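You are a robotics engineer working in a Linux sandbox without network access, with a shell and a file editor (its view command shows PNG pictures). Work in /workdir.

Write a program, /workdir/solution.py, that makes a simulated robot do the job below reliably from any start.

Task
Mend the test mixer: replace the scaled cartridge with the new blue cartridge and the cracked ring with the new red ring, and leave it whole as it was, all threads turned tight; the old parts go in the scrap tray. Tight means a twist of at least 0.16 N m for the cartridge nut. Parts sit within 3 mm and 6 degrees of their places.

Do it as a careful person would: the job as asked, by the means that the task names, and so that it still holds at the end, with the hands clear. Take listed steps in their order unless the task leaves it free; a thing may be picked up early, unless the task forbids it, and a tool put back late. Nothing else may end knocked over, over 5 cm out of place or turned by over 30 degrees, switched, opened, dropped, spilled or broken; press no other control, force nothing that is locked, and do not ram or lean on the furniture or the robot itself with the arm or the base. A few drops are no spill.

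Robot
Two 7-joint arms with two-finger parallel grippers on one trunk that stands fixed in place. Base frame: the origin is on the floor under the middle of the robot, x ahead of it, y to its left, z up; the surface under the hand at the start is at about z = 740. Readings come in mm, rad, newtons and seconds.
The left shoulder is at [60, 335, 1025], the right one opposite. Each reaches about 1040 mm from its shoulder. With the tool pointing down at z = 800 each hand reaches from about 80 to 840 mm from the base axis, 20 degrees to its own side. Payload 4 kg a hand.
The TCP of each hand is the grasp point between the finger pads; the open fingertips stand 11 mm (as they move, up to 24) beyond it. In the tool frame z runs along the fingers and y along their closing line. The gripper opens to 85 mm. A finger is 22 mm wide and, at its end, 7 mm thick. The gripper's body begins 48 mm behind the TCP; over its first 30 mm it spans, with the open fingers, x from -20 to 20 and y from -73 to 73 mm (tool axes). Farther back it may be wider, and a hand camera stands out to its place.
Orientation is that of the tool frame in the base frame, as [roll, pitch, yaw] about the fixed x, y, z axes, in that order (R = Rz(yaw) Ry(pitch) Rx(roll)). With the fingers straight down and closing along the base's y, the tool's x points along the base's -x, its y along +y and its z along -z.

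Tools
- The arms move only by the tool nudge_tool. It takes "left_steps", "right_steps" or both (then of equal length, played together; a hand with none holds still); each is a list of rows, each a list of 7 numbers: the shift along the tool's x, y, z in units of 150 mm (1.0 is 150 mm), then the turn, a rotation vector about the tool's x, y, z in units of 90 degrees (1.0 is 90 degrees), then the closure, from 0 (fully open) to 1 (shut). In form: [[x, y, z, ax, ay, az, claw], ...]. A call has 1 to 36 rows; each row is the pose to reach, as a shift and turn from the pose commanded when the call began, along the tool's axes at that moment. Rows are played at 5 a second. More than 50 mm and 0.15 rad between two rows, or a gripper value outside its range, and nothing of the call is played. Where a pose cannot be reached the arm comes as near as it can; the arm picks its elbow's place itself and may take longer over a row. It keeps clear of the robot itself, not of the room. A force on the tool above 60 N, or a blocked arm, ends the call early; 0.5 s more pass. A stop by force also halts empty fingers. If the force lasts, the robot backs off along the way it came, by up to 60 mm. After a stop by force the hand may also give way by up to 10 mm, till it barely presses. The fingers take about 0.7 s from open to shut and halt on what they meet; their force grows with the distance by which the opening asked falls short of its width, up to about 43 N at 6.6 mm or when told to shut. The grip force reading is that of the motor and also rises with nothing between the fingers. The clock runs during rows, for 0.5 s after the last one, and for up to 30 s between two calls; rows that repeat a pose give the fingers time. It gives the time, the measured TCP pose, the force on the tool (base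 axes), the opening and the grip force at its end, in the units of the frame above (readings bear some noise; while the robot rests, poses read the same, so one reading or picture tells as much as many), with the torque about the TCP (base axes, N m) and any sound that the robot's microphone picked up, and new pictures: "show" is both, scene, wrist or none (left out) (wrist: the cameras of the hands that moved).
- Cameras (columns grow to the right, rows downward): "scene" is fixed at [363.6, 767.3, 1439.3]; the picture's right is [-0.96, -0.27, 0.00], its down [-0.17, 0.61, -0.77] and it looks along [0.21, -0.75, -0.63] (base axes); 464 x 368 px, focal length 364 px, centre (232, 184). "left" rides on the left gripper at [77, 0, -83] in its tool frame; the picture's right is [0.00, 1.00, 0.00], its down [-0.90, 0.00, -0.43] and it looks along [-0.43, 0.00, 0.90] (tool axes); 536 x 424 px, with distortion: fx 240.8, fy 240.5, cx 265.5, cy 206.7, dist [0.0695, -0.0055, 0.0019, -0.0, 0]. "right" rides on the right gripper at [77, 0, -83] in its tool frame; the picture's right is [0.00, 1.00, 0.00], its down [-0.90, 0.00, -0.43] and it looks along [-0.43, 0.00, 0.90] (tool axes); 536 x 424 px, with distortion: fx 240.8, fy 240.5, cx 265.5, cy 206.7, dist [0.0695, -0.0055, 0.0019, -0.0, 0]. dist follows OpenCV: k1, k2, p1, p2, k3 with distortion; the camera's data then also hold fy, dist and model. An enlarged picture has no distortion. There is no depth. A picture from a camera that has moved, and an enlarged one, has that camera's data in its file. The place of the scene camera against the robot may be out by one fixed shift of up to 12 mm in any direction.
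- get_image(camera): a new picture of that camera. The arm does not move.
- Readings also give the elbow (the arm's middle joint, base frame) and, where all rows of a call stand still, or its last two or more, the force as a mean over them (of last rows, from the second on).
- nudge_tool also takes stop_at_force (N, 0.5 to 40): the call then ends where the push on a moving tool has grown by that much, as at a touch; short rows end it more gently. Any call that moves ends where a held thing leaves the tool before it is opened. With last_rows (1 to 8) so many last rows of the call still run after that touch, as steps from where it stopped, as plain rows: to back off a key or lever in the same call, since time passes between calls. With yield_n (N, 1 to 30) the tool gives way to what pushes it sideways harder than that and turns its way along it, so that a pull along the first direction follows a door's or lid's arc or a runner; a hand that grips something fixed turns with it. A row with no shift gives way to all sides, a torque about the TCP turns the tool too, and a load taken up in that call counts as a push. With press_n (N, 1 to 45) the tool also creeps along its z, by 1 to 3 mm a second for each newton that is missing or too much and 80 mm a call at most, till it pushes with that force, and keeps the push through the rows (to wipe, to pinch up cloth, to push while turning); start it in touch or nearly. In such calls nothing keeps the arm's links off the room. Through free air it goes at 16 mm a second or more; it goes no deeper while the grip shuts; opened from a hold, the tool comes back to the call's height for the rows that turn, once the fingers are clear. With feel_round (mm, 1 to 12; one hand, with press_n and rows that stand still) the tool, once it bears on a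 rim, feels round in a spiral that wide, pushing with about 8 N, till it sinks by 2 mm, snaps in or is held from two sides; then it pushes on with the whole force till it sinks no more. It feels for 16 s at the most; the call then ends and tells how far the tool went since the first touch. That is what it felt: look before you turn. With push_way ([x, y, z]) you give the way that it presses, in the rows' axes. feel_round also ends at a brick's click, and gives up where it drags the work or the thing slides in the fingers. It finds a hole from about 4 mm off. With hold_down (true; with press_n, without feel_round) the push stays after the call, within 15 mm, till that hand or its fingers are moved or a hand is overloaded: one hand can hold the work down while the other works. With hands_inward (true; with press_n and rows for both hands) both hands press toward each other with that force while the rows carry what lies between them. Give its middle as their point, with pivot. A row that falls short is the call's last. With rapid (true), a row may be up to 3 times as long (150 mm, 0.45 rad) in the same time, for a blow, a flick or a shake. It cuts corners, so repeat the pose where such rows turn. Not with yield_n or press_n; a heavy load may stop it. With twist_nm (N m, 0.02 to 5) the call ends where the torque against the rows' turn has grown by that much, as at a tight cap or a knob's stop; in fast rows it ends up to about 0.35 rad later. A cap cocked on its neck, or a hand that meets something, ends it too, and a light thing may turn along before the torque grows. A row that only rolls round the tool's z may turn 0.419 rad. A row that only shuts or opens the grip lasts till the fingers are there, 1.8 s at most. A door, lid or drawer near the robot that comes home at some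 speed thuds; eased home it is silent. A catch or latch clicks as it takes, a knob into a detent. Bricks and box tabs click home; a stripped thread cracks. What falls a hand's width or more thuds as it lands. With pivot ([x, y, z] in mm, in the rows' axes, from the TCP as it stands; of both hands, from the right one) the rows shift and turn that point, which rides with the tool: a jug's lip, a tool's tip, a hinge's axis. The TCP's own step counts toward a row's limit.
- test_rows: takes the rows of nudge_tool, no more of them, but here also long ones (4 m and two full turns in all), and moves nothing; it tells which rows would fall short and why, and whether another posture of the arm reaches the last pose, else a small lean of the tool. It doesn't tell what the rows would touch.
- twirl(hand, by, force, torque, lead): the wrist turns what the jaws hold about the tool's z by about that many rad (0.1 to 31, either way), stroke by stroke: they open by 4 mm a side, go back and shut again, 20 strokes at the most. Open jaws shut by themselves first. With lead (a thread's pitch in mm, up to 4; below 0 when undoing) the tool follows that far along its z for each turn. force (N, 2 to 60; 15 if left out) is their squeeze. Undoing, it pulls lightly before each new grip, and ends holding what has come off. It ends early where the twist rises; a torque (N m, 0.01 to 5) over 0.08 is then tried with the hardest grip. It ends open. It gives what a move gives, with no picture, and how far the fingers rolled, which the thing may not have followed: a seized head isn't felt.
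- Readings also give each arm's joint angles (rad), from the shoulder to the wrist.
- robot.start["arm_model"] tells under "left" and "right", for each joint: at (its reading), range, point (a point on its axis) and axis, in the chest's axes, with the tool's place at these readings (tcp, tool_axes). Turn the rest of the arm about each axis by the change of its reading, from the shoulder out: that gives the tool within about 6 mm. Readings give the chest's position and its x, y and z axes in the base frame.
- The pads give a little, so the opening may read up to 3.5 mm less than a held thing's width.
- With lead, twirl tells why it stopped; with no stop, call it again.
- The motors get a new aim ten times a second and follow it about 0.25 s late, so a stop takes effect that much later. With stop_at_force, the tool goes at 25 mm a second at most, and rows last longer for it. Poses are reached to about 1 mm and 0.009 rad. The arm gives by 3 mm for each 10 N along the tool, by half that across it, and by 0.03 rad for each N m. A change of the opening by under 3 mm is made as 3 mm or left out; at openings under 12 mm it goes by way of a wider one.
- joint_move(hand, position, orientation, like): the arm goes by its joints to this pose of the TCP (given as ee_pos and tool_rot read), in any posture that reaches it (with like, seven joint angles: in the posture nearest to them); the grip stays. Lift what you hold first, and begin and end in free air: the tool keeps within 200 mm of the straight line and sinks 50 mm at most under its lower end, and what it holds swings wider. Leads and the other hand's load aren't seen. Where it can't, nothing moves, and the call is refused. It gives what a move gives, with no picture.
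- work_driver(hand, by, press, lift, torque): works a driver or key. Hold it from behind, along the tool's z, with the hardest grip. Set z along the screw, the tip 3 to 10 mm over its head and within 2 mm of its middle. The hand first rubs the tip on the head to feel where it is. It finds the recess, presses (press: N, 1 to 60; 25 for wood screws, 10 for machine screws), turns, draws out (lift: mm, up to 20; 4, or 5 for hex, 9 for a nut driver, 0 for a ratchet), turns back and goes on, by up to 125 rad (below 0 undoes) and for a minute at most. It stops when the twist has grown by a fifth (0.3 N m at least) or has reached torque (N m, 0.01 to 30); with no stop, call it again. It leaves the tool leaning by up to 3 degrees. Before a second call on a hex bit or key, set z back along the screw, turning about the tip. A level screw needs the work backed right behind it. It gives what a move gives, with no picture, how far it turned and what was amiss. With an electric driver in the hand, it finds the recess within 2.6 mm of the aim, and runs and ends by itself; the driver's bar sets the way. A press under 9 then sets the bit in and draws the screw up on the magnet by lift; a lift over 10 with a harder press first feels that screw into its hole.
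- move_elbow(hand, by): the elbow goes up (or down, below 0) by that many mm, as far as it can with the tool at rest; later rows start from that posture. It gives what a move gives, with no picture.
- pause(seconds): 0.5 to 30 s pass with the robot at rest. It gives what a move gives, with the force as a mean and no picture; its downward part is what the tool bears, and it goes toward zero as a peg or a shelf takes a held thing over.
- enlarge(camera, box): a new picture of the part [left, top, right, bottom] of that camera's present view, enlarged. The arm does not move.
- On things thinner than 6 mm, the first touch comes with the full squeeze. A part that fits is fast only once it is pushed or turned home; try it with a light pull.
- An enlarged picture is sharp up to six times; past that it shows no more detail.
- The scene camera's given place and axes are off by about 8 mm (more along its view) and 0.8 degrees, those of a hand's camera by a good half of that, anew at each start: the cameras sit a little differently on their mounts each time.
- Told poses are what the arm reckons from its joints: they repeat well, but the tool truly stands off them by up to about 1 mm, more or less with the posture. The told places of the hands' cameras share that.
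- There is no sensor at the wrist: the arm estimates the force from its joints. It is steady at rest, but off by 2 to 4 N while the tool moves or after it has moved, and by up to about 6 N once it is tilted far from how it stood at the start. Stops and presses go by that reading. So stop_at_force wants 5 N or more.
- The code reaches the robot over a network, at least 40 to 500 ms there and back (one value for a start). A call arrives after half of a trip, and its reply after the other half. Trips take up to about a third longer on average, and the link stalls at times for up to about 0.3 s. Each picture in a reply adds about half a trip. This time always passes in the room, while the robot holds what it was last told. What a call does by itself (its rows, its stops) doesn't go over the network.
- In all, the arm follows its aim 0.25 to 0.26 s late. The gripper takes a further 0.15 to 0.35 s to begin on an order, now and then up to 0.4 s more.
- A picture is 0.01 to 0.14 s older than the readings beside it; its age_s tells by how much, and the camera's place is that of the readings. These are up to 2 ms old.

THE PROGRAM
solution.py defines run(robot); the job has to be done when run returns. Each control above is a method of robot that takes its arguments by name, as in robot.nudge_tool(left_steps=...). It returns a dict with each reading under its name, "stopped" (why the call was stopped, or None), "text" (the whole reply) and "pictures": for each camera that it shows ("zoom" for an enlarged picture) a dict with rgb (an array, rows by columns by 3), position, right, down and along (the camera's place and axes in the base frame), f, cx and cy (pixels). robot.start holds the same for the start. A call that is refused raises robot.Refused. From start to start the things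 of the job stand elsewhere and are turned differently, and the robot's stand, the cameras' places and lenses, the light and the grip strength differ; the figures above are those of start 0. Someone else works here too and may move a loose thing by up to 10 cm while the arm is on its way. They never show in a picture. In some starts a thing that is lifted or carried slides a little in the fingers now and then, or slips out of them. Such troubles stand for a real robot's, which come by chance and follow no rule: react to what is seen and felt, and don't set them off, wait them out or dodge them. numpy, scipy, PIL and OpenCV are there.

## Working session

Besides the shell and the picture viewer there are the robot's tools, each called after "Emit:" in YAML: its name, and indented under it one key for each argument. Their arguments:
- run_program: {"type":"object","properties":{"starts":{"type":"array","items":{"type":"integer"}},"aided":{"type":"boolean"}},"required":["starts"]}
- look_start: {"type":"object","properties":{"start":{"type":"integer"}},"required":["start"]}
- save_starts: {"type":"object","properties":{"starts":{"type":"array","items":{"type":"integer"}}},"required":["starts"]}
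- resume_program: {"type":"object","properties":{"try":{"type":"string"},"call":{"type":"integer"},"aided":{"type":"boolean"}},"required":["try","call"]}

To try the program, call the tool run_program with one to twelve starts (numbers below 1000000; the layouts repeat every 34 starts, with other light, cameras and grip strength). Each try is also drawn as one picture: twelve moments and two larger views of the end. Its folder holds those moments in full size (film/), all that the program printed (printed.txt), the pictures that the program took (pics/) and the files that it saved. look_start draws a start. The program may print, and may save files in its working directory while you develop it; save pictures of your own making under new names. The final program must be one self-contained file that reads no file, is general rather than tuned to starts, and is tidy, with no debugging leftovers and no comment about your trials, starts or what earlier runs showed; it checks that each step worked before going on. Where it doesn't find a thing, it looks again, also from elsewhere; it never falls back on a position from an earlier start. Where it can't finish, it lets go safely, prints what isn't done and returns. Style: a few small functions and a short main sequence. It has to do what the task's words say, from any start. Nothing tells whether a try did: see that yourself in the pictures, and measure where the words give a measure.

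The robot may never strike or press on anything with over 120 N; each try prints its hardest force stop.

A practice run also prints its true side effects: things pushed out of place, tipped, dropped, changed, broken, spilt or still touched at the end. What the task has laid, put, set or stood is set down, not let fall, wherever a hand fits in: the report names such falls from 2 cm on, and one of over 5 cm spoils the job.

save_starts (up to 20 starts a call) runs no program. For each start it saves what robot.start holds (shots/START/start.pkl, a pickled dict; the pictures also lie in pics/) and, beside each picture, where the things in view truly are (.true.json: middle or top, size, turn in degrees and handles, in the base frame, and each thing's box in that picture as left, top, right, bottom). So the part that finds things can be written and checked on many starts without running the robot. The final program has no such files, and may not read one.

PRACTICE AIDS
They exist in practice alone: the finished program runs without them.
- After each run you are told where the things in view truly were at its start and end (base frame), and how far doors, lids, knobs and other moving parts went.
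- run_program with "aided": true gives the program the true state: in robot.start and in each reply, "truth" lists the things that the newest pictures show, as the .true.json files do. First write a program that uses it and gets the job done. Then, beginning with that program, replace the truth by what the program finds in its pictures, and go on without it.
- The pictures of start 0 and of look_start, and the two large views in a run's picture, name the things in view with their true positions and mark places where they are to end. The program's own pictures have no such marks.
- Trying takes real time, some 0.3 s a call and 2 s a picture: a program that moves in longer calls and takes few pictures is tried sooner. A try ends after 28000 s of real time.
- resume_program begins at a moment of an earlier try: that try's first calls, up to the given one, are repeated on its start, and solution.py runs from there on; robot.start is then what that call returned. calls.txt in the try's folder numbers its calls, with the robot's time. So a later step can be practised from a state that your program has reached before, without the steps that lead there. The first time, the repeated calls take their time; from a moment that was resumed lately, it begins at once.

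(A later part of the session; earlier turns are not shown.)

```bash
cd /workdir && sed -n 205,262p runs/031_start22/log.txt | cut -c1-255 | sed 's/j \[[^]]*\]//; s/Tz [-0-9.]* //' | grep -v "nudge"; echo;  sed -n 132,160p runs/031_start8/log.txt | cut -c1-255 | sed 's/j \[[^]]*\]//; s/Tz [-0-9.]* //'
```

```text
[165  329.4] search scrap tray
[168  333.5] pick_out left left scrap tray
[169  333.5]   see 49 l scrap tray  score 0.71 (0.71 0.71 0.71 0.71 0.67 0.52) p [590.25 230.39 740.8 ] axis [ 0. -0.  1.] yaw 125.9 moved [-2.25  0.39  0.8 ] ERR [ 0.25 -2.61  0.8 ] true tilt/yaw [  0. -54.] 1.5s
[171  338.7] pick_out left left scrap tray
[172  338.7]   see 51 l scrap tray  score 0.62 (0.62 0.62 0.62 0.62 0.62 0.62) p [590.86 230.43 740.01] axis [-0. -0.  1.] yaw 125.8 moved [-1.64  0.43  0.01] ERR [ 0.86 -2.57  0.01] true tilt/yaw [  0. -54.] 2.2s
[173  338.7]   see 52 l scrap tray ASKEW score 0.43 (0.53 0.42 0.53 0.42 0.53 0.42) p [598.11 214.69 738.73] axis [-0.05  0.26  0.96] yaw 129.0 moved [-6.89  7.19 -1.27] ERR [  8.11 -18.31  -1.27] true tilt/yaw [  0. -54.] 2.1s
[173  338.7] bring_over left
[176  349.3]   see 53 l scaled cartridge  score 0.71 (0.72 0.71) p [605.74 209.98 803.85] axis [-0.   -0.01  1.  ] yaw 118.3 moved [ 0.22 -0.3   0.54] ERR [ 0.74  0.98 -2.15] true tilt/yaw [  1. -90.] 0.7s
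[177  349.3]   see 54 scrap tray nothing 1
[177  349.3] search scrap tray
[180  353.8] pick_out left left scrap tray
[181  353.8]   see 56 l scrap tray  score 0.70 (0.71 0.70 0.71 0.70 0.71 0.70) p [590.12 230.21 740.84] axis [ 0. -0.  1.] yaw 125.7 moved [-2.38  0.21  0.84] ERR [ 0.12 -2.79  0.84] true tilt/yaw [  0. -54.] 1.6s
[183  359.4] pick_out left left scrap tray
[184  359.4]   see 58 l scrap tray  score 0.61 (0.61 0.61 0.61 0.61 0.61 0.61) p [590.85 229.74 740.22] axis [0. 0. 1.] yaw 126.0 moved [-1.65  2.24  0.22] ERR [ 0.85 -3.26  0.22] true tilt/yaw [  0. -54.] 1.8s
[185  359.4]   see 59 l scrap tray ASKEW score 0.56 (0.53 0.42 0.63 0.42 0.53 0.42) p [592.33 229.18 742.33] axis [ 0.01 -0.04  1.  ] yaw 125.6 moved [-17.67  21.68   2.33] ERR [ 2.33 -3.82  2.33] true tilt/yaw [  0. -54.] 1.8s
[185  359.4] bring_over left
[188  369.6]   see 60 l scaled cartridge  score 0.70 (0.70 0.70) p [605.67 209.64 801.46] axis [ 0. -0.  1.] yaw 121.4 moved [ 0.17 -0.01 -2.6 ] ERR [ 0.67  0.64 -2.54] true tilt/yaw [  1. -92.] 0.7s
[189  369.6]   see 61 scrap tray nothing 1
[189  369.6] search scrap tray
[192  374.2] pick_out left left scrap tray
[193  374.2]   see 63 l scrap tray  score 0.70 (0.71 0.70 0.71 0.70 0.71 0.70) p [590.14 230.21 741.13] axis [ 0. -0.  1.] yaw 125.8 moved [-4.86  2.71  1.13] ERR [ 0.14 -2.79  1.13] true tilt/yaw [  0. -54.] 1.5s
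[195  379.4] pick_out left left scrap tray
[196  379.4]   see 65 l scrap tray  score 0.61 (0.62 0.61 0.62 0.61 0.62 0.61) p [591.17 229.81 740.42] axis [0. 0. 1.] yaw 125.8 moved [-3.83  2.31  0.42] ERR [ 1.17 -3.19  0.42] true tilt/yaw [  0. -54.] 2.0s
[197  379.4]   see 66 l scrap tray ASKEW score 0.55 (0.53 0.41 0.53 0.41 0.62 0.41) p [592.23 229.65 741.72] axis [ 0.01 -0.05  1.  ] yaw 125.4 moved [-12.77  22.15   1.72] ERR [ 2.23 -3.35  1.72] true tilt/yaw [  0. -54.] 1.9s
[197  379.4] TROUBLE the scrap tray does not stay in one place
[198  388.5] bring_over left
[201  393.4]   see 67 l scaled cartridge  score 0.68 (0.67 0.68) p [379.99 119.41 811.65] axis [-0. -0.  1.] yaw 175.4 moved [ 0.29 -0.72 -0.73] ERR [ 0.99  0.41 -2.35] true tilt/yaw [  1. -37.] 0.7s
[201  393.4] set_down left
[202  401.1] let_go left scaled cartridge
[205  404.5]   see 68 l scaled cartridge  score 0.64 (0.65 0.64) p [379.67 118.81 738.36] axis [-0.    0.01  1.  ] yaw 173.8 moved [-0.33 -1.19 -1.64] ERR [ 0.67 -0.19 -1.64] true tilt/yaw [  0. -37.] 0.8s
[205  404.5] scrap scaled cartridge
[205  404.5]   plan scaled cartridge left lean -0.00 rolls 3.37 2.58 [379.62 119.06 779.32] [605.8  209.55 783.66] 0.3s
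[205  404.5] take scaled cartridge
[205  404.5]   plan scaled cartridge left lean -0.00 rolls 3.37 2.58 [379.62 119.06 779.32] [605.8  209.55 783.66] 0.2s
[207  407.5]   see 69 l scaled cartridge  score 0.66 (0.66 0.66) p [379.45 118.57 738.14] axis [-0.    0.01  1.  ] yaw 172.9 moved [-0.22 -0.23 -1.98] ERR [ 0.45 -0.43 -1.86] true tilt/yaw [  0. -37.] 0.7s

[107  228.0] take cracked ring
[107  228.0]   plan cracked ring left lean 0.24 rolls 0.35 1.45 [674.57 -99.23 916.32] [590.95 262.   771.32] 0.2s
[108  231.3]     nudge l 4  p [530.4  55.1 951.6] F [ 0.4 -0.5 -2.1] w 54.3  
[109  234.2]     nudge l 9  p [674.  -99.3 984.3] F [-0.1  1.5  1.5] w 54.3  
[110  234.2]   see 42 l cracked ring  score 0.71 (0.72 0.71) p [680.64 -99.65 888.76] axis [0. 0. 1.] yaw -178.5 moved [ 1.06  0.95 -0.31] ERR [ 0.64  0.35 -1.24] true tilt/yaw [  0. -90.] 0.4s
[111  236.8]     nudge l 5  p [675.6 -97.9 930.2] F [ 0.7  0.3 -1.1] w 54.3  
[112  238.9]     nudge l 6 {'stop_at_force': 7.0} p [675.9 -97.9 916. ] F [0.4 1.8 0.1] w 54.3  
[113  241.1]     nudge l 2  p [675.8 -98.2 916.2] F [0.2 1.  0.9] w 32.4  
[114  243.1]     nudge l 6  p [676.  -98.3 952.6] F [-1.2  1.4  0.5] w 32.4  
[114  243.1] bring_over left
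[115  244.4]     nudge l 2  p [675.6 -98.2 958.5] F [ 0.7  0.2 -0.2] w 32.4  
[116  248.3]     nudge l 15  p [590.2 262.5 959.2] F [ 0.9 -1.1 -2.6] w 32.4  
[117  250.2]     nudge l 5  p [590.  261.4 831.4] F [ 1.3 -0.7 -0.8] w 32.0  
[118  250.2]   see 43 l cracked ring  score 0.72 (0.72 0.72) p [590.61 266.7  811.12] axis [0.02 0.   1.  ] yaw 70.7 moved [-0.66  0.45  6.86] ERR [-0.39  1.7   0.12] true tilt/yaw [1. 0.] 0.4s
[119  250.2]   see 44 l scrap tray  score 0.66 (0.66 0.66) p [596.95 243.43 738.95] axis [-0. -0.  1.] yaw 92.7 moved [ 3.56  1.39 -1.16] ERR [-1.05 -0.57 -1.05] true tilt/yaw [  0. -87.] 0.5s
[119  250.2] set_down left
[120  258.5]     nudge l 30 {'stop_at_force': 7.0} p [591.4 261.4 769.7] F [ 1.6 -0.4  0.8] w 32.0  STOP stopped in row 27 (left hand): the force on the tool changed by as much as was asked; the commanded 
[121  260.0]     nudge l 6 {'stop_at_force': 7.0} p [591.3 261.4 769.8] F [ 1.1 -1.2  0.2] w 32.0  STOP stopped in row 3 (left hand): the force on the tool changed by as much as was asked; the commanded p
[122  261.5]     nudge l 6 {'stop_at_force': 7.0} p [591.3 261.3 769.8] F [ 1.4 -1.4  0.6] w 32.0  STOP stopped in row 3 (left hand): the force on the tool changed by as much as was asked; the commanded p
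[122  261.5] TROUBLE something is in the way under the cracked ring
[123  263.6]     nudge l 6  p [590.6 261.8 809.8] F [ 0.1 -0.5 -1.1] w 32.0  
[123  263.6] bring_over left
[124  264.8]     nudge l 2  p [590.9 261.7 844. ] F [ 0.3 -2.   0.1] w 32.0  
[125  267.2]     nudge l 11  p [433.4  27.2 844.6] F [0.1 0.  0.7] w 0.0  STOP stopped in row 8 (left hand): the held thing left the tool; the commanded pose is now the measured o
[125  267.2] TROUBLE the cracked ring slipped out of the fingers
[126  268.8]     nudge l 2  p [433.7  27.  845.1] F [-0.9 -0.3  0.4] w 12.0  
[126  268.8] search cracked ring
[127  272.7]     nudge l 15  p [ 460.1   11.1 1059.9] F [ 1.1 -0.2 -0.1] w 12.0  
[128  274.9]     nudge l 2  p [ 460.1   11.1 1060. ] F [ 1.1 -0.1 -0.1] w 84.8  
```

```bash
cd /workdir && sed -n 367,486p runs/031_start8/log.txt | cut -c1-275 | sed 's/j \[[^]]*\]//; s/Tz [-0-9.]* //' | grep -v "nudge.*F.*w [0-9.]*  $" | sed 's/([0-9. ]*)//' | head -70; n=$(grep -n "TOSSED lever" runs/031_start12/log.txt | cut -d: -f1); sed -n "$n,+40p" runs/031_start12/log.txt | grep -v nudge | sed 's/([0-9. ]*)//' | cut -c1-220
```

```text
[280  604.0] TOSSED cartridge nut
[280  604.0] TROUBLE the cartridge nut slipped out of the fingers
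[280  604.0] search cartridge nut
[283  608.7] pick_out right right cartridge nut
[284  608.7]   see 74 r cartridge nut ASKEW score 0.33  p [ 678.54 -108.41  839.79] axis [0.06 0.4  0.92] yaw 62.8 moved [  3.05  -0.73 -25.28] ERR [42.63 -9.24  2.27] true tilt/yaw [8
[286  614.5] pick_out right right cartridge nut
[287  614.5]   see 76 r cartridge nut  score 0.61  p [616.03 -96.31 781.21] axis [0.09 1.   0.  ] yaw 50.6 moved [ 3.19  1.08 -2.46] ERR [-19.34  13.62 -72.78] true tilt/yaw [83. 58.] 1.1s
[288  614.5]   see 77 r cartridge nut  score 0.58  p [ 682.53 -103.65  847.84] axis [-0.  0.  1.] yaw -177.2 moved [ 2.94 -3.05 -5.23] ERR [ 45.5  -11.64  11.84] true tilt/yaw [83. 58.
[288  614.5] fit cartridge nut blue cartridge
[288  614.5] lay_aside cartridge nut
[288  614.5]   plan cartridge nut NONE
[288  614.5]   plan cartridge nut NONE
[288  614.5]   plan cartridge nut NONE
[288  614.5] push_out cartridge nut
[295  645.8] search cartridge nut
[299  655.3] pick_out right right cartridge nut
[300  655.3]   see 79 cartridge nut nothing 9
[302  660.6] pick_out right right cartridge nut
[303  660.6]   see 81 r cartridge nut ASKEW score 0.62  p [614.95 -95.63 776.19] axis [ 0.05  1.   -0.01] yaw -176.5 moved [-2.55 -0.13 -7.48] ERR [-21.23  14.35 -77.92] true tilt/yaw [83. 58.] 0.9s
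[304  660.6]   see 82 r cartridge nut  score 0.60  p [ 682.58 -103.92  847.7 ] axis [-0.  0.  1.] yaw -174.6 moved [ 3.   -3.32 -5.37] ERR [ 45.53 -11.91  11.7 ] true tilt/yaw [83. 58.
[304  660.6]   plan cartridge nut NONE
[304  660.6]   plan cartridge nut NONE
[304  660.6]   plan cartridge nut NONE
[304  660.6] push_out cartridge nut
[311  690.8] search cartridge nut
[315  700.6] pick_out right right cartridge nut
[316  700.6]   see 84 cartridge nut nothing 9
[318  706.6] pick_out right right cartridge nut
[319  706.6]   see 86 r cartridge nut  score 0.66  p [615.32 -96.09 779.89] axis [ 0.05  1.   -0.  ] yaw -95.2 moved [-2.18 -0.59 -3.78] ERR [-20.81  13.89 -74.19] true tilt/yaw [83. 58.] 1.1s
[320  706.6]   see 87 r cartridge nut  score 0.60  p [ 682.35 -103.9   847.98] axis [-0. -0.  1.] yaw -173.8 moved [ 2.76 -3.31 -5.1 ] ERR [ 45.29 -11.91  11.98] true tilt/yaw [83. 58.
[320  706.6]   plan cartridge nut NONE
[320  706.6]   plan cartridge nut NONE
[320  706.6]   plan cartridge nut NONE
[320  706.6] push_out cartridge nut
[327  737.4] search cartridge nut
[331  747.1] pick_out right right cartridge nut
[332  747.1]   see 89 cartridge nut nothing 9
[334  753.2] pick_out right right cartridge nut
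[335  753.2]   see 91 r cartridge nut  score 0.66  p [615.56 -96.05 779.56] axis [ 0.05  1.   -0.  ] yaw -129.9 moved [-1.94 -0.55 -4.11] ERR [-20.57  13.93 -74.5 ] true tilt/yaw [83. 58.] 1.1s
[336  753.2]   see 92 r cartridge nut  score 0.59  p [ 682.64 -103.81  847.05] axis [-0.  0.  1.] yaw -175.5 moved [ 3.05 -3.21 -6.02] ERR [ 45.56 -11.78  11.05] true tilt/yaw [83. 58.
[336  753.2]   plan cartridge nut NONE
[336  753.2]   plan cartridge nut NONE
[336  753.2]   plan cartridge nut NONE
[336  753.2] push_out cartridge nut
[343  784.6] search cartridge nut
[347  794.6] pick_out right right cartridge nut
[348  794.6]   see 94 cartridge nut nothing 9
[350  800.9] pick_out right right cartridge nut
[351  800.9]   see 96 r cartridge nut  score 0.67  p [614.83 -95.93 778.95] axis [ 0.05  1.   -0.  ] yaw -79.8 moved [-2.67 -0.43 -4.72] ERR [-21.23  14.04 -75.13] true tilt/yaw [83. 58.] 1.1s
[352  800.9]   see 97 r cartridge nut  score 0.59  p [ 682.48 -103.97  847.83] axis [-0. -0.  1.] yaw -178.1 moved [ 2.9  -3.37 -5.24] ERR [ 45.43 -11.97  11.83] true tilt/yaw [83. 58.
[352  800.9]   plan cartridge nut NONE
[352  800.9]   plan cartridge nut NONE
[352  800.9]   plan cartridge nut NONE
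[352  800.9] push_out cartridge nut
[359  832.2] search cartridge nut
[363  842.3] pick_out right right cartridge nut
[364  842.3]   see 99 cartridge nut nothing 9
[366  848.6] pick_out right right cartridge nut
[367  848.6]   see 101 r cartridge nut  score 0.67  p [615.69 -95.91 779.24] axis [ 0.03  1.   -0.  ] yaw -31.3 moved [-1.81 -0.41 -4.43] ERR [-20.8   14.09 -74.78] true tilt/yaw [83. 58.] 1.1s
[368  848.6]   see 102 r cartridge nut  score 0.60  p [ 682.42 -103.67  847.18] axis [-0.  0.  1.] yaw -179.1 moved [ 2.84 -3.08 -5.89] ERR [ 45.35 -11.65  11.18] true tilt/yaw [83. 58
[368  848.6] TROUBLE the cartridge nut can't be stood on the table
[299  639.7] TOSSED lever
[299  639.7] TROUBLE the lever slipped out of the fingers
[299  639.7] search lever
[303  644.5] pick_out right right lever
[304  644.5]   see 77 r lever  score 0.20  p [ 898.08 -135.46  764.43] axis [-0. -0. -1.] yaw -85.7 moved [ 3.08 -2.96  0.23] ERR [284.08 -50.48 -91.67] true tilt/yaw [174. -44.] 1.6s
[305  644.5]   see 78 r lever ASKEW score 0.25  p [ 570.47 -127.61  767.42] axis [ 0.18  0.22 -0.96] yaw 46.9 moved [7.97 7.39 3.22] ERR [-41.3  -39.97 -88.18] true tilt/yaw [174. -44.] 1.7s
[306  644.5]   see 79 r lever ASKEW score 0.26  p [ 570.25 -128.07  766.32] axis [ 0.17  0.22 -0.96] yaw 46.9 moved [-4.75  6.93  2.12] ERR [-41.74 -40.43 -89.31] true tilt/yaw [174. -44.] 1.2s
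[307  644.5]   see 80 r lever  score 0.25  p [649.86 -34.17 784.5 ] axis [ 0. -0. -1.] yaw -128.4 moved [ 2.36  3.33 -0.44] ERR [ 35.86  50.81 -71.6 ] true tilt/yaw [174. -44.] 1.6s
[308  644.5]   see 81 lever nothing 0
[310  656.8] pick_out right right lever
[311  656.8]   see 83 r lever  score 0.19  p [ 555.46 -104.92  765.75] axis [ 0.  0. -1.] yaw 47.9 moved [0.46 0.08 1.55] ERR [-58.53 -19.91 -90.35] true tilt/yaw [174. -44.] 1.2s
[312  656.8]   see 84 r lever  score 0.18  p [ 904.26 -140.53  764.21] axis [ 0. -0. -1.] yaw -94.9 moved [ 1.76 -0.53  0.01] ERR [290.28 -55.58 -91.89] true tilt/yaw [174. -44.] 1.5s
[313  656.8]   see 85 r lever  score 0.18  p [ 912.06 -151.8   765.18] axis [ 0. -0. -1.] yaw -97.3 moved [7.06 0.7  0.98] ERR [298.08 -66.82 -90.92] true tilt/yaw [174. -44.] 1.7s
[314  656.8]   see 86 lever nothing 0
[316  667.2] pick_out right right lever
[317  667.2]   see 88 r lever  score 0.19  p [ 906.49 -147.71  763.98] axis [ 0.  0. -1.] yaw -89.9 moved [ 3.99 -5.21 -0.22] ERR [292.51 -62.69 -92.12] true tilt/yaw [174. -44.] 1.8s
[318  667.2]   see 89 r lever  score 0.23  p [ 905.28 -147.71  764.25] axis [-0.  0. -1.] yaw -83.3 moved [5.28 4.79 0.05] ERR [291.27 -62.67 -91.85] true tilt/yaw [174. -44.] 1.7s
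[319  667.2]   see 90 lever nothing 0
[321  675.3] pick_out right right lever
[322  675.3]   see 92 r lever  score 0.29  p [ 607.35 -164.96  785.98] axis [ 0. -0. -1.] yaw 51.7 moved [-2.65  2.54  1.05] ERR [ -6.62 -79.97 -70.12] true tilt/yaw [174. -44.] 1.4s
[323  675.3]   see 93 r lever  score 0.15  p [250.22 -28.55 762.52] axis [ 0. -0. -1.] yaw -84.3 moved [ 0.22 -1.05 -1.68] ERR [-363.76   56.43  -93.58] true tilt/yaw [174. -44.] 1.1s
[324  675.3]   see 94 r lever ASKEW score 0.18  p [ 909.24 -296.55  771.79] axis [-0.4  -0.08 -0.91] yaw 97.1 moved [16.74 -1.55  7.59] ERR [ 290.37 -212.5   -83.25] true tilt/yaw [174. -44.] 1.8s
[325  675.3]   see 95 r lever  score 0.13  p [ 254.3  -179.29  765.84] axis [-0. -0. -1.] yaw 88.8 moved [1.8  3.21 1.64] ERR [-359.73  -94.31  -90.26] true tilt/yaw [174. -44.] 1.6s
[326  675.3]   see 96 lever nothing 0
[328  692.1] pick_out right right lever
[329  692.1]   see 98 r lever  score 0.22  p [706.57 -42.08 786.39] axis [-0. -0. -1.] yaw -145.8 moved [6.57 2.92 1.45] ERR [ 92.55  42.89 -69.71] true tilt/yaw [174. -44.] 1.7s
[330  692.1]   see 99 r lever  score 0.21  p [ 609.89 -156.2   783.7 ] axis [-0. -0. -1.] yaw 108.8 moved [-5.11 -8.7  -1.23] ERR [ -4.16 -71.22 -72.4 ] true tilt/yaw [174. -44.] 1.0s
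[331  692.1]   see 100 r lever  score 0.16  p [ 236.39 -125.99  766.28] axis [-0. -0. -1.] yaw 148.4 moved [ 1.39 -0.99  2.08] ERR [-377.65  -41.01  -89.82] true tilt/yaw [174. -44.] 1.0s
[332  692.1]   see 101 r lever  score 0.25  p [ 635.3  -112.    784.86] axis [-0. -0. -1.] yaw 5.1 moved [-2.2  -4.5  -0.08] ERR [ 21.26 -27.01 -71.24] true tilt/yaw [174. -44.] 1.6s
[333  692.1]   see 102 lever nothing 0
[335  708.3] pick_out right right lever
[336  708.3]   see 104 r lever  score 0.14  p [ 893.82 -254.3   765.69] axis [-0. -0. -1.] yaw -80.2 moved [3.82 0.7  1.49] ERR [ 279.79 -169.3   -90.41] true tilt/yaw [174. -44.] 1.8s
[337  708.3]   see 105 r lever  score 0.14  p [ 901.91 -301.19  764.78] axis [-0.  0. -1.] yaw -80.9 moved [6.91 3.81 0.58] ERR [ 287.9  -216.17  -91.32] true tilt/yaw [174. -44.] 1.9s
```

```bash
cd /workdir && python3 dev/vw.py 031_start8 73 74 76 77 031_start12 76 78 031_start22 54 031_start20 47
```

```text
(no output)
```

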